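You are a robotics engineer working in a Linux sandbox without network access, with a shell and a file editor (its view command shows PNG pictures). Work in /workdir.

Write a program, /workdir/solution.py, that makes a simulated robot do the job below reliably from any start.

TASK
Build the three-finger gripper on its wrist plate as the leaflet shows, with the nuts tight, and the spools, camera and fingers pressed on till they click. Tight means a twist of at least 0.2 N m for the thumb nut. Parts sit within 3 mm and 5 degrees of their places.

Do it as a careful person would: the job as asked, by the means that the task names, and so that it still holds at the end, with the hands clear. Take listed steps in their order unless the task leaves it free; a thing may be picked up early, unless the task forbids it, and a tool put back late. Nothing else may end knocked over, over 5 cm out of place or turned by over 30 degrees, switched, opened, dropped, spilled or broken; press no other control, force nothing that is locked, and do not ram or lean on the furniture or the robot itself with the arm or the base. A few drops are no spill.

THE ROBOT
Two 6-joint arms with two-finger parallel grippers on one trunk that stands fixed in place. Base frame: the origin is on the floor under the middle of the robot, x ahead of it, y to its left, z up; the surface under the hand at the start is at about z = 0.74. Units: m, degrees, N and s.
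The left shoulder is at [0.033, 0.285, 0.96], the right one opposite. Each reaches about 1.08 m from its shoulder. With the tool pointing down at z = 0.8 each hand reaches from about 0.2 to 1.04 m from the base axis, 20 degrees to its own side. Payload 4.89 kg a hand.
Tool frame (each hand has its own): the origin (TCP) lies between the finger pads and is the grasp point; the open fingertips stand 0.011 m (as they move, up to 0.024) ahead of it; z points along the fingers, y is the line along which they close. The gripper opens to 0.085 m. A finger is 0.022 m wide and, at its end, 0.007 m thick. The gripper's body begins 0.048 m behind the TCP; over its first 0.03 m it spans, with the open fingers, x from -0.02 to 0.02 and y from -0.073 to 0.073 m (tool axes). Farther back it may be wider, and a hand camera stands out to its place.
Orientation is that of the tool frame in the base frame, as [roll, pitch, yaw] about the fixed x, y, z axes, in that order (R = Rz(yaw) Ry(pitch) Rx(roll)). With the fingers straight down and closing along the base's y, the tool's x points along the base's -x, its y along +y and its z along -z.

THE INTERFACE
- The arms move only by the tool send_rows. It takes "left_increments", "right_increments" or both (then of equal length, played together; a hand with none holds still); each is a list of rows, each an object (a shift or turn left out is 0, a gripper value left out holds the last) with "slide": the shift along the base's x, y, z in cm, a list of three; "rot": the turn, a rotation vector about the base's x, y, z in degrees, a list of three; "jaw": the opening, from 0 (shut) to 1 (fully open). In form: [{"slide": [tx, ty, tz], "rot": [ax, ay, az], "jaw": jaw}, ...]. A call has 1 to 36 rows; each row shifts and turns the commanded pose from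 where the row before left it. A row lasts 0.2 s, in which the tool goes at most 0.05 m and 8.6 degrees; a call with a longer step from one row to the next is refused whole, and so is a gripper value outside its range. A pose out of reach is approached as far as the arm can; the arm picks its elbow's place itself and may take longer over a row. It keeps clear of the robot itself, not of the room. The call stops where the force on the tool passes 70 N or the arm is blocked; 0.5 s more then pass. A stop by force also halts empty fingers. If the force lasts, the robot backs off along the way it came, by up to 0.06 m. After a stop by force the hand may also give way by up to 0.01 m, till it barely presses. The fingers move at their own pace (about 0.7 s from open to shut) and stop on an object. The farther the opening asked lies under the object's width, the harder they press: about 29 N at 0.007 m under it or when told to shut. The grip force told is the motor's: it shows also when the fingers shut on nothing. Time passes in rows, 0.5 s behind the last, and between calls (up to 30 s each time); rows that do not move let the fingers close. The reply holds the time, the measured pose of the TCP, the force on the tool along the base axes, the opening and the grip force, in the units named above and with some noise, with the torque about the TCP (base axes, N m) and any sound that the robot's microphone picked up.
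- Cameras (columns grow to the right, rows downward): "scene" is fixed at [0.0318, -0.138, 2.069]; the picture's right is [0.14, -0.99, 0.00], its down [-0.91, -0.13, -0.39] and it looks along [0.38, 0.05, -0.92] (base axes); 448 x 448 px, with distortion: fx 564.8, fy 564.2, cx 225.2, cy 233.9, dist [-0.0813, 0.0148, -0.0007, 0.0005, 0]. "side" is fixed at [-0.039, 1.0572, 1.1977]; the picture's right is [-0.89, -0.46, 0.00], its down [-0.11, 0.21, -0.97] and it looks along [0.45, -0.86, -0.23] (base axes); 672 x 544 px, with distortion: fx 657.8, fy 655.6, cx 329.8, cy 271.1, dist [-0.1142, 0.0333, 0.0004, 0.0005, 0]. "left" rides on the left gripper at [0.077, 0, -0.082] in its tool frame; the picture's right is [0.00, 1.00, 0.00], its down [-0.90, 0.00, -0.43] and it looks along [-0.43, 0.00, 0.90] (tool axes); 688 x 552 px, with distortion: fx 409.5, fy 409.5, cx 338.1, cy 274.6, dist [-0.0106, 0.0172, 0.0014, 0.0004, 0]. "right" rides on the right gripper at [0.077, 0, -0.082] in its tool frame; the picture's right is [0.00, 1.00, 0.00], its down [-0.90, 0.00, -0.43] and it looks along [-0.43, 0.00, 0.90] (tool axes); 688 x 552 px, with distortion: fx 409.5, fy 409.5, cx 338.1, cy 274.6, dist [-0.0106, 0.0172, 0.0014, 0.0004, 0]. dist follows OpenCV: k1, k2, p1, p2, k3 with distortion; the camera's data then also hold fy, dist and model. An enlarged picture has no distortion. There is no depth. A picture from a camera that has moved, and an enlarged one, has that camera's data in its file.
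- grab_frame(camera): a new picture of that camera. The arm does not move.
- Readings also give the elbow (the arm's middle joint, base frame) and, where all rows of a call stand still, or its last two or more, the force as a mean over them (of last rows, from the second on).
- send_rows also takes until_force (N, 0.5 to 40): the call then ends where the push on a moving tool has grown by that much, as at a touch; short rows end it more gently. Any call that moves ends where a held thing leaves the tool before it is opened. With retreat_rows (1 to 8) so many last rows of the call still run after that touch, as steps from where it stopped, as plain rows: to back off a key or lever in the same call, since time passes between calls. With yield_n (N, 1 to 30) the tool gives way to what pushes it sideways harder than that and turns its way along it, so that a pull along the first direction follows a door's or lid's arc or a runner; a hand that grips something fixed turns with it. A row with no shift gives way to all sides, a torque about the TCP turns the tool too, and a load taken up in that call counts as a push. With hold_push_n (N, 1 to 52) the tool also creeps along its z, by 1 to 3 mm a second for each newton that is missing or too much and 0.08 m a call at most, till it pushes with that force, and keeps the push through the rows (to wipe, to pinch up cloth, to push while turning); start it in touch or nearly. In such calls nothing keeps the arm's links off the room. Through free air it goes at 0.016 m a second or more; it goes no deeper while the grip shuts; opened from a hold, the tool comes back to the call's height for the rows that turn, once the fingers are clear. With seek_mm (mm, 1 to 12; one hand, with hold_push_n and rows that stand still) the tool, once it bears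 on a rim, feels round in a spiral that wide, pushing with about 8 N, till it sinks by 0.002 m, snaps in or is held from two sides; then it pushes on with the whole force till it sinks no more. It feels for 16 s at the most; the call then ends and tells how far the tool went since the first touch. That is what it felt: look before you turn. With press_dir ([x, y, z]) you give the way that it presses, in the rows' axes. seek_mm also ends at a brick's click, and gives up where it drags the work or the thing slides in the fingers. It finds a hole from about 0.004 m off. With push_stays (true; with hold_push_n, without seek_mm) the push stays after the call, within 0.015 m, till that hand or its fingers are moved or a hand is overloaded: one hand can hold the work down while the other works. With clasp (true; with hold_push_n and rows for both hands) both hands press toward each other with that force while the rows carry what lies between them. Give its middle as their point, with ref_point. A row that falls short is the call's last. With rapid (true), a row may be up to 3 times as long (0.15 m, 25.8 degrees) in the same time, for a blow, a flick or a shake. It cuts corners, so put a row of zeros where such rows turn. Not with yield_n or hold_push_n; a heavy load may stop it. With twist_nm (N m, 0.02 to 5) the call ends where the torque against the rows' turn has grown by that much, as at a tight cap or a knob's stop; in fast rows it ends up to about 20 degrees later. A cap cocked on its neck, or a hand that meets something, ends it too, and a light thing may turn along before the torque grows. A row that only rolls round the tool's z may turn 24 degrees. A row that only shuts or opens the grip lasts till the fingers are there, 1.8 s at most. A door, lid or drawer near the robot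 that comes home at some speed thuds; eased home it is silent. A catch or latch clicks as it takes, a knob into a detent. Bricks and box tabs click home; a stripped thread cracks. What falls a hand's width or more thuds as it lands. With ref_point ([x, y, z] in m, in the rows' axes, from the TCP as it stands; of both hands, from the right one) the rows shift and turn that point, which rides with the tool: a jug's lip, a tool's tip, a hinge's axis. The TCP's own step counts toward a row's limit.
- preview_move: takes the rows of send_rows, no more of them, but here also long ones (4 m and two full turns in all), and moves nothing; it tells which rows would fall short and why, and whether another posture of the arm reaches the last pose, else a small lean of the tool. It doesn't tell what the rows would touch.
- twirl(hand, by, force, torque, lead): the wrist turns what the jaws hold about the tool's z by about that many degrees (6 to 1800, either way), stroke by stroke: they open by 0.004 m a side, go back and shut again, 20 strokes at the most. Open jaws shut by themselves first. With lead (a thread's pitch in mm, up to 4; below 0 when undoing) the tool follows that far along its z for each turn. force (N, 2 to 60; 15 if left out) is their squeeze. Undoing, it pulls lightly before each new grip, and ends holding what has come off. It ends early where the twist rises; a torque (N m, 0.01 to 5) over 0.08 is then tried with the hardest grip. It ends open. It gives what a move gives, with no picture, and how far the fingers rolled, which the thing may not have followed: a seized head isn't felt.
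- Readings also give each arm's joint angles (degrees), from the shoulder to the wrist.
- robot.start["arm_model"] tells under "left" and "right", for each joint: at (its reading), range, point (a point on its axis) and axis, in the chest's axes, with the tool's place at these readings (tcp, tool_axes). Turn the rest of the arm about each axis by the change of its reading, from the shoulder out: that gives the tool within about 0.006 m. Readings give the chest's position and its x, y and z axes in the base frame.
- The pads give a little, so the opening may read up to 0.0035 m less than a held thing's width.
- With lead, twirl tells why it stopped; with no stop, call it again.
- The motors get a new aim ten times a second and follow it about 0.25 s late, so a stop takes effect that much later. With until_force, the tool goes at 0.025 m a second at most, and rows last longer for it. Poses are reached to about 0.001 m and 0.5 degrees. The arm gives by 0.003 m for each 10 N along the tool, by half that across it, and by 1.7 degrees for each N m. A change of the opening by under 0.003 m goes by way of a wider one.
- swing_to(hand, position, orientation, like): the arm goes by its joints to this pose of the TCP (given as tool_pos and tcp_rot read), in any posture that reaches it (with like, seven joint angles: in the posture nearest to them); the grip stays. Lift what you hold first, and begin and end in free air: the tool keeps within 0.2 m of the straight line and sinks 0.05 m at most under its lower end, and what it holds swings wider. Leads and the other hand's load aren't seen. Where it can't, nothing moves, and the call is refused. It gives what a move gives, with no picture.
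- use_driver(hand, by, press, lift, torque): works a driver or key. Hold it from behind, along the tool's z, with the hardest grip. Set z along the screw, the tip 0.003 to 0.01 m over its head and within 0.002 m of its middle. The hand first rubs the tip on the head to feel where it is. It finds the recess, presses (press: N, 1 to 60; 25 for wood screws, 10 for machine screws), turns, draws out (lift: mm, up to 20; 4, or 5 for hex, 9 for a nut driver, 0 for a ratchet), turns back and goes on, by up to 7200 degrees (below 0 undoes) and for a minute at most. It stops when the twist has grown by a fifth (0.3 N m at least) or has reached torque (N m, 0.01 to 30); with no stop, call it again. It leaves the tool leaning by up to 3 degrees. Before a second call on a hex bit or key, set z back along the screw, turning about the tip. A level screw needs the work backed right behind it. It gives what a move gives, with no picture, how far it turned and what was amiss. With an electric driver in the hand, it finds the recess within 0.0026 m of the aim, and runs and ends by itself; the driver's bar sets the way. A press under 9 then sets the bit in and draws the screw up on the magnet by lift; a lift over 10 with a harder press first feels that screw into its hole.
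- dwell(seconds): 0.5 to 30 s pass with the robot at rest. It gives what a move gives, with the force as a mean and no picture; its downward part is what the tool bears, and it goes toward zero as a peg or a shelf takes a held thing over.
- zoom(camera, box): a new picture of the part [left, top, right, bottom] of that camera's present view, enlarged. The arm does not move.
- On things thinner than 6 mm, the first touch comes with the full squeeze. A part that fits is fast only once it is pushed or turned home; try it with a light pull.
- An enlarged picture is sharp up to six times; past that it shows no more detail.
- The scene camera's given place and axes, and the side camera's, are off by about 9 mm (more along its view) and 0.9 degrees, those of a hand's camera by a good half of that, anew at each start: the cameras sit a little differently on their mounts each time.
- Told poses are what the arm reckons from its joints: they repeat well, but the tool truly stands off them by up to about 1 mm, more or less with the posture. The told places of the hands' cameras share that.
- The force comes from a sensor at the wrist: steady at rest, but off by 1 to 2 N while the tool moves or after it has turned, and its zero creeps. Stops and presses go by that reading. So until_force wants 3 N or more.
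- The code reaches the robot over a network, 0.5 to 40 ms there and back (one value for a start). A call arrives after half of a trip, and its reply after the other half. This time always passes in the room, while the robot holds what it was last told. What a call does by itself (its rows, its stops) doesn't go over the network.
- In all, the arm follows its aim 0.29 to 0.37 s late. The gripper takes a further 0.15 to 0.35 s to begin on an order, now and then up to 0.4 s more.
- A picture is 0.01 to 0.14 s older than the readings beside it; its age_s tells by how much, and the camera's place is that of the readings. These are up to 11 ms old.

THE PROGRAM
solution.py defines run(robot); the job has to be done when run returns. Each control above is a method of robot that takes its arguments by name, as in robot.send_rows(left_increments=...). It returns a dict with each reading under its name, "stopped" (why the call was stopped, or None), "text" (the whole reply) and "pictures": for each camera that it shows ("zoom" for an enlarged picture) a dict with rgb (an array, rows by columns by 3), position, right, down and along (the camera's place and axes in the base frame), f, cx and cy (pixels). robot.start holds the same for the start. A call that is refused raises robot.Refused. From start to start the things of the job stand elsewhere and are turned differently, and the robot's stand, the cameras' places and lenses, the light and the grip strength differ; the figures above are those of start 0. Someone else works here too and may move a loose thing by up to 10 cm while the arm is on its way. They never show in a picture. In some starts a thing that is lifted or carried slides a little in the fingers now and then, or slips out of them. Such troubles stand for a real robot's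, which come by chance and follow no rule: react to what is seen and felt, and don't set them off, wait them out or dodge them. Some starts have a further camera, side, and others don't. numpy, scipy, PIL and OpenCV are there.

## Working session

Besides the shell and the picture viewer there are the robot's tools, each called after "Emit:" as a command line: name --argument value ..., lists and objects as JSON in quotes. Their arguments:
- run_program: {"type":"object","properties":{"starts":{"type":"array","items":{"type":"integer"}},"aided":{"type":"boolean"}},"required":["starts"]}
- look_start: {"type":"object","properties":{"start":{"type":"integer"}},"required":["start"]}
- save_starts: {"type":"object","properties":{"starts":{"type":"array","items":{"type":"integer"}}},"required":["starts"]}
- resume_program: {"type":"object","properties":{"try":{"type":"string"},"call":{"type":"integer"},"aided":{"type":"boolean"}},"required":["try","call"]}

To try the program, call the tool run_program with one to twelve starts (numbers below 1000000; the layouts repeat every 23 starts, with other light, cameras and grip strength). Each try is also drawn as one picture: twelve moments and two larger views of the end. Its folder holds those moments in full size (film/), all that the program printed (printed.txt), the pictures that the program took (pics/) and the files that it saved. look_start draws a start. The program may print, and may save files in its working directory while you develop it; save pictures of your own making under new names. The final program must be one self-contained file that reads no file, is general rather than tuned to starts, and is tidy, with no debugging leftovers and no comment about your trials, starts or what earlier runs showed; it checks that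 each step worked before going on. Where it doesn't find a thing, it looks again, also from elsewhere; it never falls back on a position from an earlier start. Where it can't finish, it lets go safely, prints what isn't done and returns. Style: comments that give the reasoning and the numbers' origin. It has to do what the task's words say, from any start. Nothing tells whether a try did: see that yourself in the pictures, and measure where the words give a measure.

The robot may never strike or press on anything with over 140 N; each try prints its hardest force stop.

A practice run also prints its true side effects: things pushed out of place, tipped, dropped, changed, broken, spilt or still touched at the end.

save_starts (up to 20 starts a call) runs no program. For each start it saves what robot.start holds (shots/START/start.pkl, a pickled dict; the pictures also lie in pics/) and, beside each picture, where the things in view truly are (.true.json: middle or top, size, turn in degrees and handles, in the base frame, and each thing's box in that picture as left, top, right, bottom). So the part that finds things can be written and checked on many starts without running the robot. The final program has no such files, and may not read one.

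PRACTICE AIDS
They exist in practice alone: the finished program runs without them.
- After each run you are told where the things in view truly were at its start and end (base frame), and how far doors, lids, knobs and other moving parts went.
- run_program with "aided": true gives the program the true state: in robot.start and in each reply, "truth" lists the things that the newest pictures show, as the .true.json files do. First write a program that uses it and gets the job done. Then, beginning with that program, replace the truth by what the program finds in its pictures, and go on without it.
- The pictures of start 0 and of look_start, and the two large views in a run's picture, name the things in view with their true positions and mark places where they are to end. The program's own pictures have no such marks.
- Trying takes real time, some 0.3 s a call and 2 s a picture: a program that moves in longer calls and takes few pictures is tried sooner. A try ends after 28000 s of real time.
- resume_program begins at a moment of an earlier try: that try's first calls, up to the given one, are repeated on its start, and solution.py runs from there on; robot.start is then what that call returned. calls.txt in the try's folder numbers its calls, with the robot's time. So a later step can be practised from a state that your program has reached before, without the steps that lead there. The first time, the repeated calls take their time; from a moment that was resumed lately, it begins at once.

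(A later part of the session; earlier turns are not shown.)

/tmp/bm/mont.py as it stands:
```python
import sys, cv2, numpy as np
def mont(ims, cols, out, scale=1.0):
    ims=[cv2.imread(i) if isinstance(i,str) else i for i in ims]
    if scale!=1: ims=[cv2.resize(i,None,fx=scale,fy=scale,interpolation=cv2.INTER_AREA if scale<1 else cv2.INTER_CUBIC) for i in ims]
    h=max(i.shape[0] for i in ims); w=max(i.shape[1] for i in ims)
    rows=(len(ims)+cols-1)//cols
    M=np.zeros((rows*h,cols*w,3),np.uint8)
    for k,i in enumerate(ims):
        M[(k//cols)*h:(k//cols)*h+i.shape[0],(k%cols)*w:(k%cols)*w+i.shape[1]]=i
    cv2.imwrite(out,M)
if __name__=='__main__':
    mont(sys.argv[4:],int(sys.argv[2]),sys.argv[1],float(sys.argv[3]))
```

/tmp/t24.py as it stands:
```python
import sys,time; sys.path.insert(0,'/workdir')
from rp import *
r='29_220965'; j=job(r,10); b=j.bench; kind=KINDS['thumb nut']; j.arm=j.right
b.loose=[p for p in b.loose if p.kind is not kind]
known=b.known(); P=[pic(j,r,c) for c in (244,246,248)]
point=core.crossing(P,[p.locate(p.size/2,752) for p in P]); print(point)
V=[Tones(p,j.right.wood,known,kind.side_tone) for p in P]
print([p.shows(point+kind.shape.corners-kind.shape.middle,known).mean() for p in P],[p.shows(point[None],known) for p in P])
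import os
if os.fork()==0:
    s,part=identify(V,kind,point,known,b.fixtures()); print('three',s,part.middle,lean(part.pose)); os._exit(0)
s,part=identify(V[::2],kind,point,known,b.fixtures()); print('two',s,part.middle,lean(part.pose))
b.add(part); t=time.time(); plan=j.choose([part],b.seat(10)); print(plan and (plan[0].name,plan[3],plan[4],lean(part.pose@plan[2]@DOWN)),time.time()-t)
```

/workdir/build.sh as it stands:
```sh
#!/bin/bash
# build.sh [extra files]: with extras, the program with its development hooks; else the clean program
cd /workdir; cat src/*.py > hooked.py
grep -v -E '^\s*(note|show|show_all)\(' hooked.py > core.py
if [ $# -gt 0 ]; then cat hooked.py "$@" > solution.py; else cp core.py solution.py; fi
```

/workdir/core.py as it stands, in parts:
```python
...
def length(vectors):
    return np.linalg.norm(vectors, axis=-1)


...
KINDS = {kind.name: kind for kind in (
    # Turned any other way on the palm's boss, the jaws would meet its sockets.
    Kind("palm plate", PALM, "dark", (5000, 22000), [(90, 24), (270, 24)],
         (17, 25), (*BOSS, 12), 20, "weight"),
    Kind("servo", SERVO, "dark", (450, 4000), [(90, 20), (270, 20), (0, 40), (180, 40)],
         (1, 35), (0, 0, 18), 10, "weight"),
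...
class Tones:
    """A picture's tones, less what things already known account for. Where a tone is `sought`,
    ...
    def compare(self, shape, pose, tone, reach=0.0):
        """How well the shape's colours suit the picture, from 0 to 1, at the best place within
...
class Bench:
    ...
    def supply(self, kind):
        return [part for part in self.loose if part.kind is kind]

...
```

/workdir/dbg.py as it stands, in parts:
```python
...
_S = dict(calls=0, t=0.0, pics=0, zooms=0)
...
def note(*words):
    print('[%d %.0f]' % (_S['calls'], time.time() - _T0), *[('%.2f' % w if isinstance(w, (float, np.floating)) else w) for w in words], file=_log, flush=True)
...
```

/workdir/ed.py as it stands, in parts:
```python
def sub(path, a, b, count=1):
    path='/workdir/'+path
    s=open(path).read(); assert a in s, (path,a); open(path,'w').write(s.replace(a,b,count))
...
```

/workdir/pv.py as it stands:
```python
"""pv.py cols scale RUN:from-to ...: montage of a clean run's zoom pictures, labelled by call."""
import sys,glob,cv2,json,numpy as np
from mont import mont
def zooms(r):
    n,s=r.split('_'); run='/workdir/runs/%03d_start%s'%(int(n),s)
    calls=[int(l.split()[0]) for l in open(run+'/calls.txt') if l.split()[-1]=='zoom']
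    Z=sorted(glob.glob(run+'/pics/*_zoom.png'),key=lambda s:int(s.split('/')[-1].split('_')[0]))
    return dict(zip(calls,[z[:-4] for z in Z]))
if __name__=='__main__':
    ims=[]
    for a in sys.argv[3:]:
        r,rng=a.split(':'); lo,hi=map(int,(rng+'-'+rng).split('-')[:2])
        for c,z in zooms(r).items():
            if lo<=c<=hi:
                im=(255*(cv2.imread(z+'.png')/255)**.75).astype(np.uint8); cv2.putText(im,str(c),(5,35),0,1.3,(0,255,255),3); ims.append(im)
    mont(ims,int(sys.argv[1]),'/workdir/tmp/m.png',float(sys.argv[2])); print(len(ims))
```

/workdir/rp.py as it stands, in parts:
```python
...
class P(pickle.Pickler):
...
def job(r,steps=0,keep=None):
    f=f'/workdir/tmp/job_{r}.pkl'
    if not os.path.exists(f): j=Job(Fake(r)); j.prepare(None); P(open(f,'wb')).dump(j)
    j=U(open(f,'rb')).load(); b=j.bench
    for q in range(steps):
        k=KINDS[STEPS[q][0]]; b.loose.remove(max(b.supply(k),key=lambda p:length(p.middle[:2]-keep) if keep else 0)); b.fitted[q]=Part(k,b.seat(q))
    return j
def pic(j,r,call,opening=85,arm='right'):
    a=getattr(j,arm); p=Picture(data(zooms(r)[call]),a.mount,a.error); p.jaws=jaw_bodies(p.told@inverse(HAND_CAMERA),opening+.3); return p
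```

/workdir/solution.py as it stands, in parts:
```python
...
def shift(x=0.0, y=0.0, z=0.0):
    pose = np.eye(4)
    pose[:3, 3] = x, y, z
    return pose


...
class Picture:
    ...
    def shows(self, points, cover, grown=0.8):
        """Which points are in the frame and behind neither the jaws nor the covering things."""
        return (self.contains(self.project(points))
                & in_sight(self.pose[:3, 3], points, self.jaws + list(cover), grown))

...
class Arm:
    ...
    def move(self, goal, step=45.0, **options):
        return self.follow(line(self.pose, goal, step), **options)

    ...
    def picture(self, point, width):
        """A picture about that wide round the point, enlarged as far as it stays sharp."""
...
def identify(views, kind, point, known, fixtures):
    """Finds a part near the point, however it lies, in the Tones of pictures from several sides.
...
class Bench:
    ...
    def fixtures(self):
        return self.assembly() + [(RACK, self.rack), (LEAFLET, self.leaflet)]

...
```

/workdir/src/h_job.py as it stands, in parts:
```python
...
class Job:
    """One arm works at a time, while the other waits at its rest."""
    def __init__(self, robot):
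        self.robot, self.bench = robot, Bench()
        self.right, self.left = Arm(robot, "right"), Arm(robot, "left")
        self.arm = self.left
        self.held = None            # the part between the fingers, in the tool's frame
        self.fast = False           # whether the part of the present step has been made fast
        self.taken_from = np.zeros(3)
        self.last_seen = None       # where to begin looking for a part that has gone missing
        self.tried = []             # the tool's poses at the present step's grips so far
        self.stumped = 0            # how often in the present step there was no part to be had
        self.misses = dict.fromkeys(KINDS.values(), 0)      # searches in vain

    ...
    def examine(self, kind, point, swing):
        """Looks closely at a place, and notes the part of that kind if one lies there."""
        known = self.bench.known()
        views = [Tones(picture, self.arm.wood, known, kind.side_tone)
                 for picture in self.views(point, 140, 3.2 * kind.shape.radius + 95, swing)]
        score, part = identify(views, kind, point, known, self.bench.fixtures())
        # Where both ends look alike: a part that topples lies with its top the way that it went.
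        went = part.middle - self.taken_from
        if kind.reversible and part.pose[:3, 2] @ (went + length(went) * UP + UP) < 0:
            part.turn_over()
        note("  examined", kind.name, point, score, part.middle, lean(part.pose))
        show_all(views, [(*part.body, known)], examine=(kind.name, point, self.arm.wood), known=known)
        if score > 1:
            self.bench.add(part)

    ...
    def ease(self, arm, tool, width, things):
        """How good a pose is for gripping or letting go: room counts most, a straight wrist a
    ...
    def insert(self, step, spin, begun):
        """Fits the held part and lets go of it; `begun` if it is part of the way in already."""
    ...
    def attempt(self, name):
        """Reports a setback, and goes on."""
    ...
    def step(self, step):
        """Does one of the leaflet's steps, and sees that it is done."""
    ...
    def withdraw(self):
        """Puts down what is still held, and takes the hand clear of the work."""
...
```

```bash
cd /workdir && export OMP_NUM_THREADS=1 && rm -rf tmp/src_v4 && cp -r src tmp/src_v4 && python - <<'E'
from ed import *
sub('src/h_job.py','''        score, part = identify(views, kind, point, known, self.bench.fixtures())
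''','''        # A view in which the place is hidden tells nothing, and the other two are enough.
        extent = point + kind.shape.corners - kind.shape.middle
        clear = [tones for tones in views if tones.picture.shows(extent, known).mean() > 0.2]
        views = clear if len(clear) > 1 else views
        score, part = identify(views, kind, point, known, self.bench.fixtures())
''')
E
./build.sh; diff tmp/clean_v4.py solution.py; sed -n '234p;242p;300p' runs/029_start220965/calls.txt; for d in runs/029_*; do echo $d $(stat -c %y $d/printed.txt $d/film.png $d/pics/000_scene.png | cut -c12-19); done; python - <<'E'
from pv import zooms
import os,time
Z=zooms('29_220965')
for c in (3,242,286): print(c,time.strftime('%T',time.gmtime(os.path.getmtime(Z[c]+'.png'))))
E
for d in runs/023_start19 runs/024_start19; do echo $d $(wc -l < $d/calls.txt) $(stat -c %y $d/solution.py $d/film.png | cut -c12-19); done; (timeout 600 python -u /tmp/t24.py > /tmp/o24 2>&1 &)
```

```text
1440a1441,1444
>         # A view in which the place is hidden tells nothing, and the other two are enough.
>         extent = point + kind.shape.corners - kind.shape.middle
>         clear = [tones for tones in views if tones.picture.shows(extent, known).mean() > 0.2]
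>         views = clear if len(clear) > 1 else views
234 510.1 s zoom
242 532.4 s zoom
300 703.0 s zoom
runs/029_start161033 22:21:18 00:00:00 00:00:00
runs/029_start190995 22:23:04 00:00:00 00:00:00
runs/029_start220965 22:37:21 00:00:00 00:00:00
runs/029_start250937 22:22:50 00:00:00 00:00:00
runs/029_start280907 22:24:10 00:00:00 00:00:00
runs/029_start310879 22:26:14 00:00:00 00:00:00
runs/029_start340850 22:31:32 00:00:00 00:00:00
runs/029_start370820 22:24:28 00:00:00 00:00:00
runs/029_start400790 22:40:14 00:00:00 00:00:00
runs/029_start430763 22:21:37 00:00:00 00:00:00
runs/029_start460734 22:22:08 00:00:00 00:00:00
runs/029_start490704 22:23:47 00:00:00 00:00:00
3 00:00:00
242 00:00:00
286 00:00:00
runs/023_start19 438 18:15:28 00:00:00
runs/024_start19 531 19:10:23 00:00:00
```

```bash
cd /workdir && cp solution.py tmp/clean_v5.py && ls *.py && cat dbg.py && for f in x_res*.py res*.py; do [ -f $f ] && echo "== $f" && cut -c1-220 $f | head -50; done; tail -30 runs/024_start19/solution.py | cut -c1-220; cat /tmp/o24
```

```text
b1.py
b2.py
b3.py
b4.py
b5.py
core.py
dbg.py
dev.py
dg.py
dg2.py
ed.py
ends.py
ex.py
exp1.py
exp_base.py
fake.py
hooked.py
meta.py
mk.py
mont.py
ov.py
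pfit.py
pv.py
rp.py
solution.py
st.py
t1.py
t10.py
t11.py
t2.py
t3.py
t4.py
t5.py
t6.py
t7.py
t8.py
t9.py
tab.py
tb.py
tc.py
tc2.py
td.py
td2.py
tg.py
ti.py
tov.py
tp.py
tr.py
truth.py
tv.py
tw.py
vis.py
x_bow.py
x_drops.py
x_fing.py
x_over.py
x_reach.py
x_shove.py
x_stress.py


# ---- development hooks ----
import pickle, os, time, traceback
np.set_printoptions(precision=2, suppress=True, linewidth=200)
_S = dict(calls=0, t=0.0, pics=0, zooms=0)
_log = open('log.txt', 'w')
def note(*words):
    print('[%d %.0f]' % (_S['calls'], time.time() - _T0), *[('%.2f' % w if isinstance(w, (float, np.floating)) else w) for w in words], file=_log, flush=True)
_names = {id(v): k for k, v in list(globals().items()) if isinstance(v, Shape)}
_meta = open('meta.pkl', 'wb')
def _b(b): return (_names.get(id(b[0])), b[1]) + tuple([_b(c) for c in x] for x in b[2:])
def show(picture, bodies, **more):
    if 'known' in more: more['known'] = [_b(b) for b in more['known'] if id(b[0]) in _names]
    pickle.dump(dict(call=_S['calls'], zoom=picture.zoom, pose=picture.pose, jaws=[j for _, j in picture.jaws], bodies=[_b(b) for b in bodies], **more), _meta); _meta.flush()
    im = (255 * (picture.rgb / 255) ** .7).astype(np.uint8)[:, :, ::-1].copy()
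    for b in bodies:
        for x, y in Outline(picture, *b).at.round().astype(int): im[y, x] = (0, 255, 0)
    cv2.putText(im, str(_S['calls']), (5, 25), 0, .9, (0, 255, 255), 2)
    _S['pics'] += 1
    cv2.imwrite('ov_%03d_%03d.jpg' % (_S['calls'], _S['pics']), im, [cv2.IMWRITE_JPEG_QUALITY, 92])
def show_all(views, *a, **k):
    for tones in views: show(tones.picture, *a, **k)
_T0, LIMIT_MIN, LIMIT_CALLS = time.time(), 55, 1100
class _Over(BaseException): pass
class _Spy:
    def __init__(s, robot): s._r = robot; s.start = robot.start; s.Refused = robot.Refused
    def __getattr__(s, name):
        f = getattr(s._r, name)
        def call(**k):
            if time.time() - _T0 > LIMIT_MIN * 60 or _S['calls'] > LIMIT_CALLS: raise _Over()
            r = f(**k); _S['calls'] += 1; _S['zooms'] += name == 'zoom'; _S['t'] = r.get('time_s', _S['t']); _S['truth'] = r.get('truth')
            if name not in ('zoom', 'grab_frame'):
                extra = [x for x in r['text'].split('\n') if x and not x.startswith(('time_s', 'left_', 'right_', 'chest', 'left joints', 'right joints', 'stops so far')) and 'as much as was asked; the commanded pose now lies' not in x]
                if extra: note('     >', name, extra)
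            return r
        return call
class _P(pickle.Pickler):
    def persistent_id(s, o):
        if isinstance(o, Shape) and id(o) in _names: return ('g', _names[id(o)])
        if isinstance(o, Kind): return ('k', o.name)
        if isinstance(o, _Spy): return ('r', '')
        if isinstance(o, type) and globals().get(o.__name__) is o: return ('g', o.__name__)
class _U(pickle.Unpickler):
    def persistent_load(s, p): return globals()[p[1]] if p[0] == 'g' else KINDS[p[1]] if p[0] == 'k' else _S['robot']
_picture = Arm.picture
def _numbered(self, *a):
    p = _picture(self, *a); p.zoom = _S['zooms']; return p
Arm.picture = _numbered
_step = Job.step
def _saving_step(self, *a, **k):
    with open('state_%03d.pkl' % _S['calls'], 'wb') as f: _P(f).dump(self)
    return _step(self, *a, **k)
Job.step = _saving_step
_run = run
def run(robot):
    _S['robot'] = spy = _Spy(robot)
    try:
        if robot.start['time_s'] > 1:
            path = open('/workdir/resume.txt').read().strip(); _S['calls'] = int(path[-7:-4])
            job = _U(open('/workdir/runs/' + path, 'rb')).load()
            for arm in (job.left, job.right): arm.reply = robot.start
            globals().get('experiment', lambda j: (j.build(), j.withdraw()))(job)
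        else: _run(spy)
    except _Over:
        note('TIME LIMIT'); print('time limit')
    except Exception:
        note(traceback.format_exc()); print(traceback.format_exc()[-200:])
def _numbered(self, *a):
    p = _picture(self, *a); p.zoom = _S['zooms']; return p
Arm.picture = _numbered
_step = Job.step
def _saving_step(self, *a, **k):
    with open('state_%03d.pkl' % _S['calls'], 'wb') as f: _P(f).dump(self)
    return _step(self, *a, **k)
Job.step = _saving_step
_run = run
def run(robot):
    _S['robot'] = spy = _Spy(robot)
    try:
        if robot.start['time_s'] > 1:
            path = open('/workdir/resume.txt').read().strip(); _S['calls'] = int(path[-7:-4])
            job = _U(open('/workdir/runs/' + path, 'rb')).load()
            for arm in (job.left, job.right): arm.reply = robot.start
            globals().get('experiment', lambda j: (j.build(), j.withdraw()))(job)
        else: _run(spy)
    except _Over:
        note('TIME LIMIT'); print('time limit')
    except Exception:
        note(traceback.format_exc()); print(traceback.format_exc()[-200:])

_sight = Job.sight
Job.tighten = lambda self, seat: True
Job.sight = lambda self, kind, seat: Part(kind, seat) if kind.joint == "thread" and self.fast else _sight(self, kind, seat)
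def experiment(job):
    job.robot = job.left.robot = job.right.robot = _S["robot"]
    job.step(12); job.withdraw(); print("done")
LIMIT_MIN = 9
[ 486.73 -190.76  751.79]
[np.float64(1.0), np.float64(0.0), np.float64(1.0)] [array([ True]), array([False]), array([ True])]
/tmp/t24.py:10: DeprecationWarning: This process (pid=11062) is multi-threaded, use of fork() may lead to deadlocks in the child.
  if os.fork()==0:
two 1.6121312109405006 [ 488.48 -191.46  752.19] 67.0455005985536
three 0.8256607532228026 [ 488.48 -191.46  752.19] 67.04550059855346
```

```bash
cd /workdir && export OMP_NUM_THREADS=1 && cat > /tmp/t25.py <<'E'
import sys; sys.path.insert(0,'/workdir')
from rp import *
r='29_220965'; j=job(r,10); b=j.bench; kind=KINDS['thumb nut']; j.arm=j.right
tones=Tones(pic(j,r,268),j.right.wood)
for p in b.supply(kind): print(p.middle,tones.compare(*p.body,'gold',5)[0])
gone=min(b.supply(kind),key=lambda p:tones.compare(*p.body,'gold',5)[0]); b.loose.remove(gone)
j.taken_from=gone.middle; j.last_seen=np.array([490.,-170,800]); j.right.asked=None
class Q(P):
    def persistent_id(s,o):
        if isinstance(o,type) and getattr(core,o.__name__,None) is o: return ('g',o.__name__)
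        return P.persistent_id(s,o)
Q(open('/workdir/tmp/state_242.pkl','wb')).dump(j)
E
timeout 60 python /tmp/t25.py && echo ../tmp/state_242.pkl > resume.txt && cat > x_nut.py <<'E'

def experiment(job):
    job.robot = job.left.robot = job.right.robot = _S["robot"]
    others = [p.middle for p in job.bench.supply(KINDS["thumb nut"])]
    only = lambda parts: [p for p in parts if all(length(p.middle - o) > 15 for o in others)]
    _choose, _dislodge = Job.choose, Job.dislodge
    Job.choose = lambda self, parts, *a, **k: _choose(self, only(parts), *a, **k)
    Job.dislodge = lambda self, parts, *a, **k: _dislodge(self, only(parts), *a, **k)
    with job.attempt("Stopped"):
        job.step(10); print("fitted")
    job.withdraw()
LIMIT_MIN = 16
E
./build.sh dbg.py x_nut.py; grep -n "def dislodge" -A52 src/h_job.py; cat /tmp/o24
```

```text
[ 245.11 -280.06  751.  ] 0.9097007513046265
[ 314.12 -146.93  751.  ] 0.94874107837677
[ 339.32 -449.6   751.  ] 0.2884499132633209
485:    def dislodge(self, parts):
486-        """Shoves one of these parts, none of which can be gripped. They may also have been seen
487-        wrongly, so they are looked for afresh in any case."""
488-        plan = self.best_plan(parts, self.plan_shove)
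489-        self.stumped += 1
490-        try:
491-            if not plan:
492-                raise Setback("the jaws cannot get at it" if parts else "it is nowhere to be seen")
493-            arm, part, first, last = plan
494-            self.use(arm)
495-            self.travel(shift(z=55) @ first, 0)
496-        finally:
497-            self.bench.loose = [other for other in self.bench.loose if other not in parts]
498-        self.last_seen = part.middle
499-        if not arm.move(first, 4, until_force=6):
500-            arm.move(last, 2, until_force=8)
501-        arm.move(shift(*(first - last)[:3, 3] / 10) @ arm.pose)
502-        arm.move(shift(z=55) @ arm.pose)
503-
504-    def put_down(self):
505-        """Puts the held part on a free spot of the table."""
506-        arm, kind, shape = self.arm, self.held.kind, self.held.kind.shape
507-        for attempt in range(4):
508-            pose = self.plan_rest()
509-            note("  put down at", pose[:3, 3], "lean", lean(pose), "tilt", lean(pose @ inverse(self.held.pose) @ DOWN))
510-            tool = pose @ inverse(self.held.pose)
511-            self.tried += 5 * [tool]
512-            self.travel(shift(z=55) @ tool)
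513-            picture = arm.picture(carry(pose, shape.middle) + 25 * UP, 2.2 * shape.radius + 150)
514-            self.gauge(picture)
515-            show(picture, [(shape, arm.pose @ self.held.pose)])
516-            picture.jaws.append((shape, arm.pose @ self.held.pose))
517-            self.bench.notice(picture, arm.wood)
518-            tool, things = pose @ inverse(self.held.pose), self.bench.obstacles()
519-            if min(gap([(shape, pose)], things), hand_room(tool, arm.opening + 5, things, 3)) >= 2:
520-                arm.move(shift(z=50) @ tool)
521-                arm.lower([(42, 5), (18, 1)], 4)
522-                note("  down", (arm.pose - tool)[:3, 3], turn_between(tool, arm.pose))
523-                # An early touch may be on something unseen; if it recurs, the part hangs askew.
524-                if arm.pose[2, 3] < tool[2, 3] + 8 or attempt:
525-                    self.let_go()
526-                    return self.bench.add(Part(kind, grounded(shape, pose)))
527-        raise Setback("it could not be put down")
528-
529-    # Fitting --------------------------------------------------------------------------------------
530-
531-    def clicked(self):
532-        """Whether a catch has snapped, and has not popped open again."""
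533-        return self.arm.heard.rfind("snap") > self.arm.heard.rfind("pop")
534-
535-    def press(self, seat):
536-        """Lowers the held part into its seat. Returns whether it went as far as it should, which
537-        for a nut is to the start of the thread."""
[ 486.73 -190.76  751.79]
[np.float64(1.0), np.float64(0.0), np.float64(1.0)] [array([ True]), array([False]), array([ True])]
/tmp/t24.py:10: DeprecationWarning: This process (pid=11062) is multi-threaded, use of fork() may lead to deadlocks in the child.
  if os.fork()==0:
two 1.6121312109405006 [ 488.48 -191.46  752.19] 67.0455005985536
three 0.8256607532228026 [ 488.48 -191.46  752.19] 67.04550059855346
```

Emit:
resume_program --try "029_start220965" --call 242

```text
start 220965: the program ran to its end; ended at 626 s after 22 calls; force stops 0; side effects: none; picture: runs/030_start220965/film.png
truly, at the start (base frame, m): servo motor middle [0.266, -0.224, 0.762], turned -96.0 degrees; spacer pillar middle [0.582, -0.11, 0.761], turned 113.0 degrees; servo motor middle [0.308, -0.036, 0.762], turned -119.0 degrees; spacer pillar middle [0.249, -0.062, 0.761], turned -130.0 degrees; servo motor middle [0.529, -0.046, 0.762], turned 89.0 degrees; spacer pillar middle [0.501, 0.183, 0.761], turned 4.0 degrees; palm plate middle [0.528, -0.28, 0.753], turned 141.0 degrees; finger tip middle [0.456, 0.129, 0.752], turned -180.0 degrees; finger tip middle [0.391, -0.039, 0.752], turned -71.0 degrees; finger tip middle [0.251, -0.008, 0.752], turned -176.0 degrees; tendon spool middle [0.449, 0.257, 0.746], turned 168.0 degrees; tendon spool middle [0.27, 0.248, 0.746], turned -89.0 degrees; tendon spool middle [0.286, 0.191, 0.746], turned 40.0 degrees; thumb nut middle [0.246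, -0.28, 0.751], turned 31.0 degrees; thumb nut middle [0.341, -0.449, 0.751], turned 14.0 degrees; thumb nut middle [0.315, -0.147, 0.751], turned -148.0 degrees
truly, at the end (base frame, m): servo motor middle [0.457, -0.1, 0.78], turned -90.0 degrees; spacer pillar middle [0.429, -0.156, 0.789], turned 38.0 degrees; servo motor middle [0.457, -0.069, 0.78], turned -90.0 degrees; spacer pillar middle [0.429, -0.044, 0.789], turned -115.0 degrees; servo motor middle [0.457, -0.131, 0.78], turned -90.0 degrees; spacer pillar middle [0.51, -0.1, 0.789], turned -26.0 degrees; palm plate middle [0.469, -0.1, 0.823], turned -90.0 degrees; finger tip middle [0.456, 0.129, 0.752], turned -180.0 degrees; finger tip middle [0.391, -0.039, 0.752], turned -71.0 degrees; finger tip middle [0.251, -0.008, 0.752], turned -176.0 degrees; tendon spool middle [0.466, -0.1, 0.8], turned 167.0 degrees; tendon spool middle [0.466, -0.131, 0.8], turned -164.0 degrees; tendon spool middle [0.466, -0.069, 0.8], turned -5.0 degrees; thumb nut middle [0.246, -0.28, 0.751], turned 31.0 degrees; thumb nut middle [0.489, -0.19, 0.753], turned 90.0 degrees; thumb nut middle [0.315, -0.147, 0.751], turned -148.0 degrees
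time limit
```

```bash
cd /workdir && cp tmp/clean_v4.py solution.py && cat runs/030_start220965/log.txt | cut -c1-220; cat /tmp/o24 | tail -3; sed -n '/def gauge/,/def dislodge/p' src/h_job.py | sed -n 18,200p
```

```text
[254 795]   examined thumb nut [ 487.02 -190.09  751.  ] 1.57 [ 488.44 -191.37  752.19] 67.05
[264 966] TIME LIMIT
two 1.6121312109405006 [ 488.48 -191.46  752.19] 67.0455005985536
three 0.8256607532228026 [ 488.48 -191.46  752.19] 67.04550059855346
None 77.0425910949707
                           swing * np.eye(6)[4]) for swing in (0, -18, 18)),
                   key=lambda numbers: support(numbers) - abs(numbers[4]) / 300)
        # One picture tells depth poorly, so a slide is believed only where it shows plainly.
        plain = support(slid) > support(firm) + 0.03 and length(slid[:3]) + abs(slid[4]) / 3 > 2.2
        note("  in hand", firm, slid, np.array([support(firm), support(slid)]), "SLID" * int(plain))
        numbers = slid if plain else firm
        if support(numbers) < 0.45:
            return False
        held.pose = nudged(held.pose, numbers, pads)
        return True

    def sight(self, kind, seat):
        """The part of that kind that sits on the seat or short of it, if one shows there. Unless
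        the view from where the hand is shows it seated, it is looked at from three sides."""
        shape, cover = kind.shape, self.bench.assembly()
        middle, width = carry(seat, shape.middle), 2.2 * shape.radius + 70

        def found(pictures, sideways, tilt):
            spread = [sideways, sideways, 4, tilt, tilt, 0 if kind.round else 1]
            pose, support = max((fit(pictures, shape, shift(z=height) @ seat, spread, 0, cover,
                                     reaches=(2.5, 1.5, 0.8, 0.5)) for height in (0, 4, 8, 12)),
                                key=lambda trial: trial[1])
            note("  seen", (pose - seat)[:3, 3], turn_between(seat, pose), support)
            show(pictures[0], [(shape, pose, cover)])
            return Part(kind, pose) if support > 0.6 else None

        part = found([self.arm.picture(middle, width)], 0.3, 0.5)
        if part and part.is_at(seat):
            return part
        return found(list(self.views(middle, 110, width)), 1, 3)

    # Choosing grips -------------------------------------------------------------------------------

    def ease(self, arm, tool, width, things):
        """How good a pose is for gripping or letting go: room counts most, a straight wrist a
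        little, and it is better not to repeat what has been tried."""
        if not (self.reaches(arm, tool) and self.reaches(arm, shift(z=80) @ tool)):
            return -np.inf
        room = arm.room(tool, width + 5, things, 5)
        if room < 1 or arm.room(tool, width, [TABLE_TOP], 1) < 1:
            return -np.inf
        twist = wrap(heading(tool) - arm.bearing(tool[:3, 3]))
        repeats = sum(near(tool, old, 12, 25) for old in self.tried)
        return (room + hand_room(tool, width + 11, things, 5)) / 2 - (twist / 100) ** 2 - repeats

    def plan_fit(self, arm, part, things, seat):
        """The best way for this arm to take a part straight to its seat: its merit, the grip, its
        width, and by how much a round part is best turned on the way."""
        kind = part.kind
        takes, leaves = (np.array([self.ease(arm, pose @ grip, width, things)
                                   for grip, width in kind.grips]) for pose in (part.pose, seat))
        # The camera should see the part just before it is gripped.
        points = carry(part.pose, kind.shape.corners[::5])
        takes -= [6 * np.mean(~in_sight((part.pose @ grip @ arm.camera)[:3, 3] + 45 * UP, points,
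                                        things)) for grip, _ in kind.grips]
        merits = np.minimum.outer(takes, leaves) + 0.3 * np.add.outer(takes, leaves)
        if not kind.round:
            merits[~np.eye(len(takes), dtype=bool)] = -np.inf
        (grip, width), (other, _) = (kind.grips[k] for k in divmod(merits.argmax(), len(takes)))
        return merits.max(), grip, width, other @ inverse(grip)

    def plan_shift(self, arm, part, things, along=(0,), seat=None):
        """The best way for this arm to take a part so as to stand it up elsewhere, or else to lay
        it on its side. The hand tilts one way to take the part and the other way to leave it,
        which turns the part by a right angle. `along` lists where on the waist the pads may lie,
        in shares of its length from the middle. The result is like that of plan_fit, but ends
        with None unless the part goes to a seat."""
        kind, options = part.kind, [(-np.inf, None, None, None)]
        for (frame, width, waist), share, pitch in itertools.product(kind.pinches, along,
                                                                     range(-180, 180, 10)):
            grip = (frame @ shift(z=share * waist) @ turn(y=pitch)
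                    @ shift(z=tip_ahead(width) - 9) @ DOWN)
            if lean(part.pose @ grip @ DOWN) > STEEPEST or not self.reaches(arm, part.pose @ grip):
                continue
            rests = [rest for rest in (kind.rests(grip) if seat is None else [seat])
                     if lean(rest @ grip @ DOWN) < STEEPEST]
            if not rests:
                continue
            # The pads are drawn back till they clear what is under them, at both ends of the way.
            for pose, under in 2 * [(part.pose, things + [TABLE_TOP]), (rests[0], [TABLE_TOP])]:
                lack = 2.5 - hand_room(pose @ grip, width + 5, under, 2.5)
                grip = shift(*lack * pose[2, :3]) @ grip
            x, _, z = carry(inverse(grip) @ frame, np.outer(np.arange(waist) - waist / 2, UP)).T
            contact = np.sum((abs(x) < 10) & (z < tip_ahead(width) - 1.5))
            first, last = part.pose @ grip, rests[0] @ grip
            if contact < 5 or any(hand_room(shift(*way * way_out(last)) @ last, width + 6,
                                            [(kind.shape, rests[0])], 2) < 1.5 for way in (0, 25)):
                continue
            merit = (self.ease(arm, first, width, things) + min(contact, 14) / 2
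                     - 12 * abs(first[2, 1]) - kind.awry(rests[0]) / 5
                     - sum((lean(tool @ DOWN) / 35) ** 2 for tool in (first, last)))
            if seat is not None:
                merit += self.ease(arm, last, width, things)
            options.append((merit, grip, width, None if seat is None else np.eye(4)))
        return ranked(options)[0]

    def plan_shove(self, arm, part, things):
        """The best way for this arm to push a part 30 mm along or away from what it lies against,
        with the back of its shut jaws: its merit, and the tool's first and last poses."""
        shape, options = part.kind.shape, []
        corners = carry(part.pose, shape.corners)
        for yaw in range(0, 360, 10):
            way = turn(z=yaw)[:3, 1]
            gaps = [gap([(shape, shift(*far * way) @ part.pose)], things) for far in (0, 15, 30)]
            if min(gaps[1:]) < min(gaps[0], 0) - 2:
                continue
            rear = min((corners - part.middle) @ way) - 10      # a jaw is 7 to 14 mm thick
            for flip, pitch, aside in itertools.product((0, 180), range(-45, 46, 15),
                                                        range(-20, 21, 4)):
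                tool = (shift(*part.middle) @ turn(z=yaw + flip) @ shift(aside) @ turn(y=pitch)
                        @ shift(z=tip_ahead(0)) @ DOWN)
                tool = shift(z=corners[:, 2].min() + 4.5 - lowest_tip(tool, 0)) @ tool
                bite = -gap(jaw_bodies(tool, 0), [part.body], 0)
                if bite > 2.5:
                    options.append((gaps[2] / 2 + min(bite, 6) - abs(aside) / 8 - (pitch / 35) ** 2,
                                    [shift(*(rear + far) * way) @ tool for far in (-9, 10, 30)]))
        for merit, path in ranked(options):
            if all(self.ease(arm, tool, 0, things) > -np.inf for tool in path):
                return merit, path[0], path[-1]
        return -np.inf, None, None

    def plan_rest(self):
        """The best pose in which to put the held part down: on a free spot that the right arm,
        which always reaches the wrist plate, can take it from."""
        arm, kind, grip = self.arm, self.held.kind, inverse(self.held.pose)
        things = self.bench.obstacles()
        rest = max(kind.rests(grip), key=lambda rest: (
            hand_room(rest @ grip, arm.opening, [TABLE_TOP], 0)
            - max(0, lean(rest @ grip @ DOWN) - STEEPEST - 5)))
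        # Where the part has slid up between the pads, they reach the table before it.
        lack = -hand_room(rest @ grip, arm.opening, [TABLE_TOP], 0)
        rest = shift(*-carry(rest, kind.shape.middle)[:2], lack) @ rest
        # The table's edge is 280 mm from the plate, and a part might roll.
        spots = self.bench.plate[:3, 3] + block(range(-140, 141, 35), range(-385, 386, 35), [5])
        free = np.min([shape.distance(carry(inverse(pose), spots)) for shape, pose in things], 0)
        merits = (np.minimum(free - kind.shape.radius, 70) / 10
                  - length(spots - arm.pose[:3, 3]) / 150)
        spots = [(merit, spot) for merit, spot in ranked(zip(merits, spots))
                 if all(self.reaches(hand, pointing_down(spot + [0, 50, 0], 0))
                        for hand in (arm, self.right))]
        options = [(-np.inf, None)]
        for (merit, spot), yaw in itertools.product(spots[:12], range(0, 360, 30)):
            pose = shift(*spot[:2]) @ turn(z=yaw) @ rest
            if gap([(kind.shape, pose)], things, 8) >= 8:
                merit += self.ease(arm, shift(z=2) @ pose @ grip, arm.opening + 8, things)
                if 45 < lean(pose) < 135:       # to stand it up, a hand must tilt toward its top
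                    above = shift(*spot + 25 * UP) @ turn(z=azimuth(pose[:3, 2]))
                    merit += max(-8, self.ease(self.right, above @ turn(y=58) @ DOWN, 30, things))
                options.append((merit, pose))
        pose = ranked(options)[0][1]
        if pose is None:
            raise Setback("there is no room to put it down")
        return pose

    # Handling -------------------------------------------------------------------------------------

    def take(self, part, grip, width, lift):
        """Grips a part. With `lift`, it is also gently drawn free if need be."""
        arm, bench, kind = self.arm, self.bench, part.kind
        tool = part.pose @ grip
        self.taken_from = self.last_seen = part.middle
        self.tried.append(tool)
        opening = widest(tool, width, bench.obstacles(part))
        top = max(carry(part.pose, kind.shape.corners)[:, 2].max(), TABLE + SERVO.height - 3)
        out = way_out(tool)
        back = shift(*out * (top + CLEARANCE - lowest_tip(tool, width)) / out[2])
        self.travel(back @ tool, opening)

        # It may have been moved meanwhile, so it is looked at once more.
        picture = arm.picture(part.middle, 2.2 * kind.shape.radius + 110)
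        bench.notice(picture, arm.wood, lambda other: other.kind is kind and not part.standing)
        same = [other for other in bench.supply(kind) if other.is_at(part.pose, 6, 8)]
        bench.loose = [other for other in bench.loose if other not in same]
        if same and same[0] is not part:
            pose = same[0].pose
        else:
            # It lies, shows against something else or has been knocked, so its edges must tell.
            pose, support = fit([picture], *part.body, [1.5, 1.5, 0, 0, 0, 2], 0,
                                bench.obstacles(), reaches=(2.5, 1.5, 0.8, 0.5))
            note("  stray support", support)
            examined = same and (len(self.tried) > 1 or not part.standing)
            if support < (0.4 if examined else 0.75):
                show(picture, [other.body for other in bench.loose])
```

```bash
cd /workdir && tail -24 runs/030_start220965/calls.txt; cat runs/030_start220965/printed.txt; sed -n '/def best_plan/,/def confirm/p' src/h_job.py; export OMP_NUM_THREADS=1; python - <<'E'
import glob,cv2,numpy as np
from mont import mont
Z=sorted(glob.glob('/workdir/runs/030_start220965/ov_*.jpg')); print(Z)
mont([cv2.imread(z) for z in Z],5,'/workdir/tmp/m.png',.5)
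E
```

```text
241 532.4 s send_rows
242 532.4 s zoom
243 536.6 s send_rows
244 536.6 s zoom
245 541.2 s send_rows
246 541.2 s zoom
247 548.2 s send_rows
248 548.2 s zoom
249 553.2 s send_rows
250 553.2 s zoom
251 557.6 s send_rows
252 557.6 s zoom
253 564.4 s send_rows
254 564.5 s zoom
255 602.6 s send_rows
256 606.2 s send_rows
257 607.7 s send_rows
258 608.7 s send_rows
259 609.8 s send_rows
260 614.6 s send_rows
261 614.6 s zoom
262 619.2 s send_rows
263 619.2 s zoom
264 626.1 s send_rows
time limit
    def best_plan(self, parts, planner):
        """The arm, the part and the rest of the planner's best plan, or None. Changing arms takes
        time, so the present one is preferred."""
        options = [(-np.inf,)]
        for arm, part in itertools.product((self.right, self.left), parts):
            merit, *plan = planner(arm, part, self.bench.obstacles(part))
            options.append((merit + 3 * (arm is self.arm), arm, part, *plan))
        return ranked(options)[0][1:] or None

    def in_the_way(self, parts):
        """The loose parts without which the jaws would get at one of these. A finger is taken out
        of its rack for that only after two shoves in vain."""
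        movable = [other for other in self.bench.loose
                   if self.stumped >= 2 or not (other.kind.top_heavy and other.standing)]
        bare = self.bench.obstacles(*movable, *parts)
        plan = self.best_plan(parts,
                              lambda arm, part, _: self.plan_shift(arm, part, bare, ANYWHERE))
        if not plan:
            return []
        arm, part, grip, width, _ = plan
        return [other for other in movable
                if other is not part and arm.room(part.pose @ grip, width + 5, [other.body], 3) < 3]

    def choose(self, parts, seat):
        """Picks an arm, a part and a plan, if there is any. A part that has fallen may lie in the
        way, so it comes first."""
        anyhow = functools.partial(self.plan_shift, along=ANYWHERE)
        for choice in ([part for part in parts if not part.standing], parts):
            unsteady = [part for part in choice if part.kind.top_heavy]
            plan = (self.best_plan(choice, functools.partial(self.plan_fit, seat=seat))
                    or self.best_plan(unsteady, functools.partial(anyhow, seat=seat))
                    or self.best_plan(choice, self.plan_shift)
                    or self.best_plan(choice, anyhow)
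                    or self.best_plan(self.in_the_way(choice), anyhow))
            if plan:
                return plan
        return None

    def advance(self, kind, step):
        """Fits a part of that kind or, where none can be fitted as it lies, puts one ready."""
        bench, seat = self.bench, self.bench.seat(step)
        if bench.surplus(kind) < 0 and not (self.misses[kind] and bench.supply(kind)):
            self.search(kind)
        plan = self.choose(bench.supply(kind), seat)
        if not plan:
            return self.dislodge(bench.supply(kind))
        arm, part, grip, width, spin = plan
        note(kind.name, arm.name, part.pose[:3, 3], "merit", "width", width, "yaw", heading(part.pose @ grip), "tilt", lean(part.pose @ grip @ DOWN), "SHIFT" * (spin is None))
        begun = spin is not None and part.is_at(raised(seat, part.pose[2, 3]))
        self.use(arm)
        self.take(part, grip, width, lift=not begun)
        if spin is None:
            self.put_down()
        else:
            self.insert(step, spin, begun)

    def confirm(self, kind, step):
['/workdir/runs/030_start220965/ov_244_001.jpg', '/workdir/runs/030_start220965/ov_246_002.jpg', '/workdir/runs/030_start220965/ov_248_003.jpg', '/workdir/runs/030_start220965/ov_254_004.jpg', '/workdir/runs/030_start220965/ov_254_005.jpg', '/workdir/runs/030_start220965/ov_261_006.jpg', '/workdir/runs/030_start220965/ov_263_007.jpg']
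```

View /workdir/tmp/m.png

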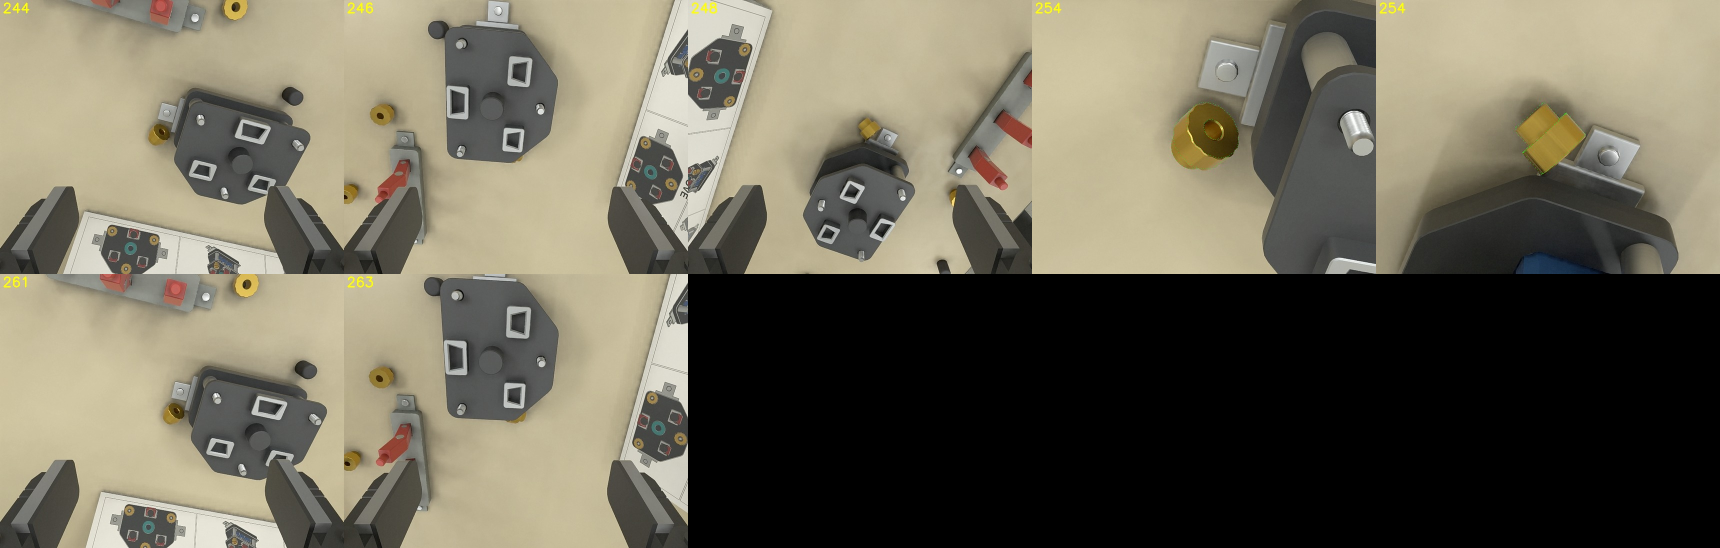

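```bash
cd /workdir && python - <<'E'
from ed import *
sub('src/h_job.py','''            if all(self.ease(arm, tool, 0, things) > -np.inf for tool in path):
''','''            # If the part still lies where a shove began, it has to go another way.
            repeated = any(length(part.middle - place) < 5
                           and length((path[-1] - path[0])[:3, 3] - stroke) < 20
                           for place, stroke in self.shoves)
            if not repeated and all(self.ease(arm, tool, 0, things) > -np.inf for tool in path):
''')
sub('src/h_job.py','''        self.last_seen = part.middle
        if not arm.move(first, 4, until_force=6):
''','''        self.last_seen = part.middle
        self.shoves.append((part.middle, (last - first)[:3, 3]))
        note("shove", arm.name, first[:3, 3], (last - first)[:3, 3], first[:3, 2])
        if not arm.move(first, 4, until_force=6):
''')
sub('src/h_job.py','''        arm.move(shift(*(first - last)[:3, 3] / 10) @ arm.pose)
''','''        note("  shoved", (arm.pose - first)[:3, 3], arm.reply[arm.name + "_wrist_force"])
        arm.move(shift(*(first - last)[:3, 3] / 10) @ arm.pose)
''')
sub('src/h_job.py','''        self.stumped = 0            # how''','''        self.shoves = []            # where parts lay that were shoved, and the strokes
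        self.stumped = 0            # how''')
E
sed -i 's/LIMIT_MIN = 16/LIMIT_MIN = 15/' x_nut.py && ./build.sh dbg.py x_nut.py && python -m py_compile solution.py
```

```text
(no output)
```

Emit:
resume_program --try "029_start220965" --call 242

```text
start 220965: the program ran to its end; ended at 564 s after 12 calls; force stops 0; side effects: none; picture: runs/031_start220965/film.png
truly, at the start (base frame, m): servo motor middle [0.266, -0.224, 0.762], turned -96.0 degrees; spacer pillar middle [0.582, -0.11, 0.761], turned 113.0 degrees; servo motor middle [0.308, -0.036, 0.762], turned -119.0 degrees; spacer pillar middle [0.249, -0.062, 0.761], turned -130.0 degrees; servo motor middle [0.529, -0.046, 0.762], turned 89.0 degrees; spacer pillar middle [0.501, 0.183, 0.761], turned 4.0 degrees; palm plate middle [0.528, -0.28, 0.753], turned 141.0 degrees; finger tip middle [0.456, 0.129, 0.752], turned -180.0 degrees; finger tip middle [0.391, -0.039, 0.752], turned -71.0 degrees; finger tip middle [0.251, -0.008, 0.752], turned -176.0 degrees; tendon spool middle [0.449, 0.257, 0.746], turned 168.0 degrees; tendon spool middle [0.27, 0.248, 0.746], turned -89.0 degrees; tendon spool middle [0.286, 0.191, 0.746], turned 40.0 degrees; thumb nut middle [0.246, -0.28, 0.751], turned 31.0 degrees; thumb nut middle [0.341, -0.449, 0.751], turned 14.0 degrees; thumb nut middle [0.315, -0.147, 0.751], turned -148.0 degrees
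truly, at the end (base frame, m): servo motor middle [0.457, -0.1, 0.78], turned -90.0 degrees; spacer pillar middle [0.429, -0.156, 0.789], turned 38.0 degrees; servo motor middle [0.457, -0.069, 0.78], turned -90.0 degrees; spacer pillar middle [0.429, -0.044, 0.789], turned -115.0 degrees; servo motor middle [0.457, -0.131, 0.78], turned -90.0 degrees; spacer pillar middle [0.51, -0.1, 0.789], turned -26.0 degrees; palm plate middle [0.469, -0.1, 0.823], turned -90.0 degrees; finger tip middle [0.456, 0.129, 0.752], turned -180.0 degrees; finger tip middle [0.391, -0.039, 0.752], turned -71.0 degrees; finger tip middle [0.251, -0.008, 0.752], turned -176.0 degrees; thumb nut middle [0.246, -0.28, 0.751], turned 31.0 degrees; thumb nut middle [0.489, -0.191, 0.753], turned 90.0 degrees; thumb nut middle [0.315, -0.147, 0.751], turned -148.0 degrees; palm camera middle [0.391, 0.187, 0.747], turned -78.0 degrees; gripper finger middle [0.341, -0.222, 0.789], turned -90.0 degrees; gripper finger middle [0.341, -0.28, 0.789], turned -90.0 degrees
^^^^^^^^^^^^^^^^^^^^^^
  File "solution.py", line 1629, in plan_shove
    for place, stroke in self.shoves)
                         ^^^^^^^^^^^
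AttributeError: 'Job' object has no attribute 'shoves'
```

```bash
cd /workdir && sed -i 's/^    others = /    job.shoves = []\n    others = /; s/LIMIT_MIN = 15/LIMIT_MIN = 16/' x_nut.py && ./build.sh dbg.py x_nut.py && python -m py_compile solution.py
```

```text
(no output)
```

Emit:
resume_program --try "029_start220965" --call 242

```text
start 220965: the program ran to its end; ended at 1072 s after 133 calls; force stops 0; side effects: none; picture: runs/032_start220965/film.png
truly, at the start (base frame, m): servo motor middle [0.266, -0.224, 0.762], turned -96.0 degrees; spacer pillar middle [0.582, -0.11, 0.761], turned 113.0 degrees; servo motor middle [0.308, -0.036, 0.762], turned -119.0 degrees; spacer pillar middle [0.249, -0.062, 0.761], turned -130.0 degrees; servo motor middle [0.529, -0.046, 0.762], turned 89.0 degrees; spacer pillar middle [0.501, 0.183, 0.761], turned 4.0 degrees; palm plate middle [0.528, -0.28, 0.753], turned 141.0 degrees; finger tip middle [0.456, 0.129, 0.752], turned -180.0 degrees; finger tip middle [0.391, -0.039, 0.752], turned -71.0 degrees; finger tip middle [0.251, -0.008, 0.752], turned -176.0 degrees; tendon spool middle [0.449, 0.257, 0.746], turned 168.0 degrees; tendon spool middle [0.27, 0.248, 0.746], turned -89.0 degrees; tendon spool middle [0.286, 0.191, 0.746], turned 40.0 degrees; thumb nut middle [0.246, -0.28, 0.751], turned 31.0 degrees; thumb nut middle [0.341, -0.449, 0.751], turned 14.0 degrees; thumb nut middle [0.315, -0.147, 0.751], turned -148.0 degrees
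truly, at the end (base frame, m): servo motor middle [0.457, -0.1, 0.78], turned -90.0 degrees; spacer pillar middle [0.429, -0.156, 0.789], turned 38.0 degrees; servo motor middle [0.457, -0.069, 0.78], turned -90.0 degrees; spacer pillar middle [0.429, -0.044, 0.789], turned -115.0 degrees; servo motor middle [0.457, -0.131, 0.78], turned -90.0 degrees; spacer pillar middle [0.51, -0.1, 0.789], turned -26.0 degrees; palm plate middle [0.469, -0.1, 0.823], turned -90.0 degrees; finger tip middle [0.456, 0.129, 0.752], turned -180.0 degrees; finger tip middle [0.391, -0.039, 0.752], turned -71.0 degrees; finger tip middle [0.251, -0.008, 0.752], turned -176.0 degrees; thumb nut middle [0.246, -0.28, 0.751], turned 31.0 degrees; thumb nut middle [0.51, -0.1, 0.831], turned 16.0 degrees; thumb nut middle [0.315, -0.147, 0.751], turned -148.0 degrees; palm camera middle [0.391, 0.187, 0.747], turned -78.0 degrees; gripper finger middle [0.341, -0.222, 0.789], turned -90.0 degrees; gripper finger middle [0.341, -0.28, 0.789], turned -90.0 degrees
thumb nut: it slipped out of the fingers
time limit
```

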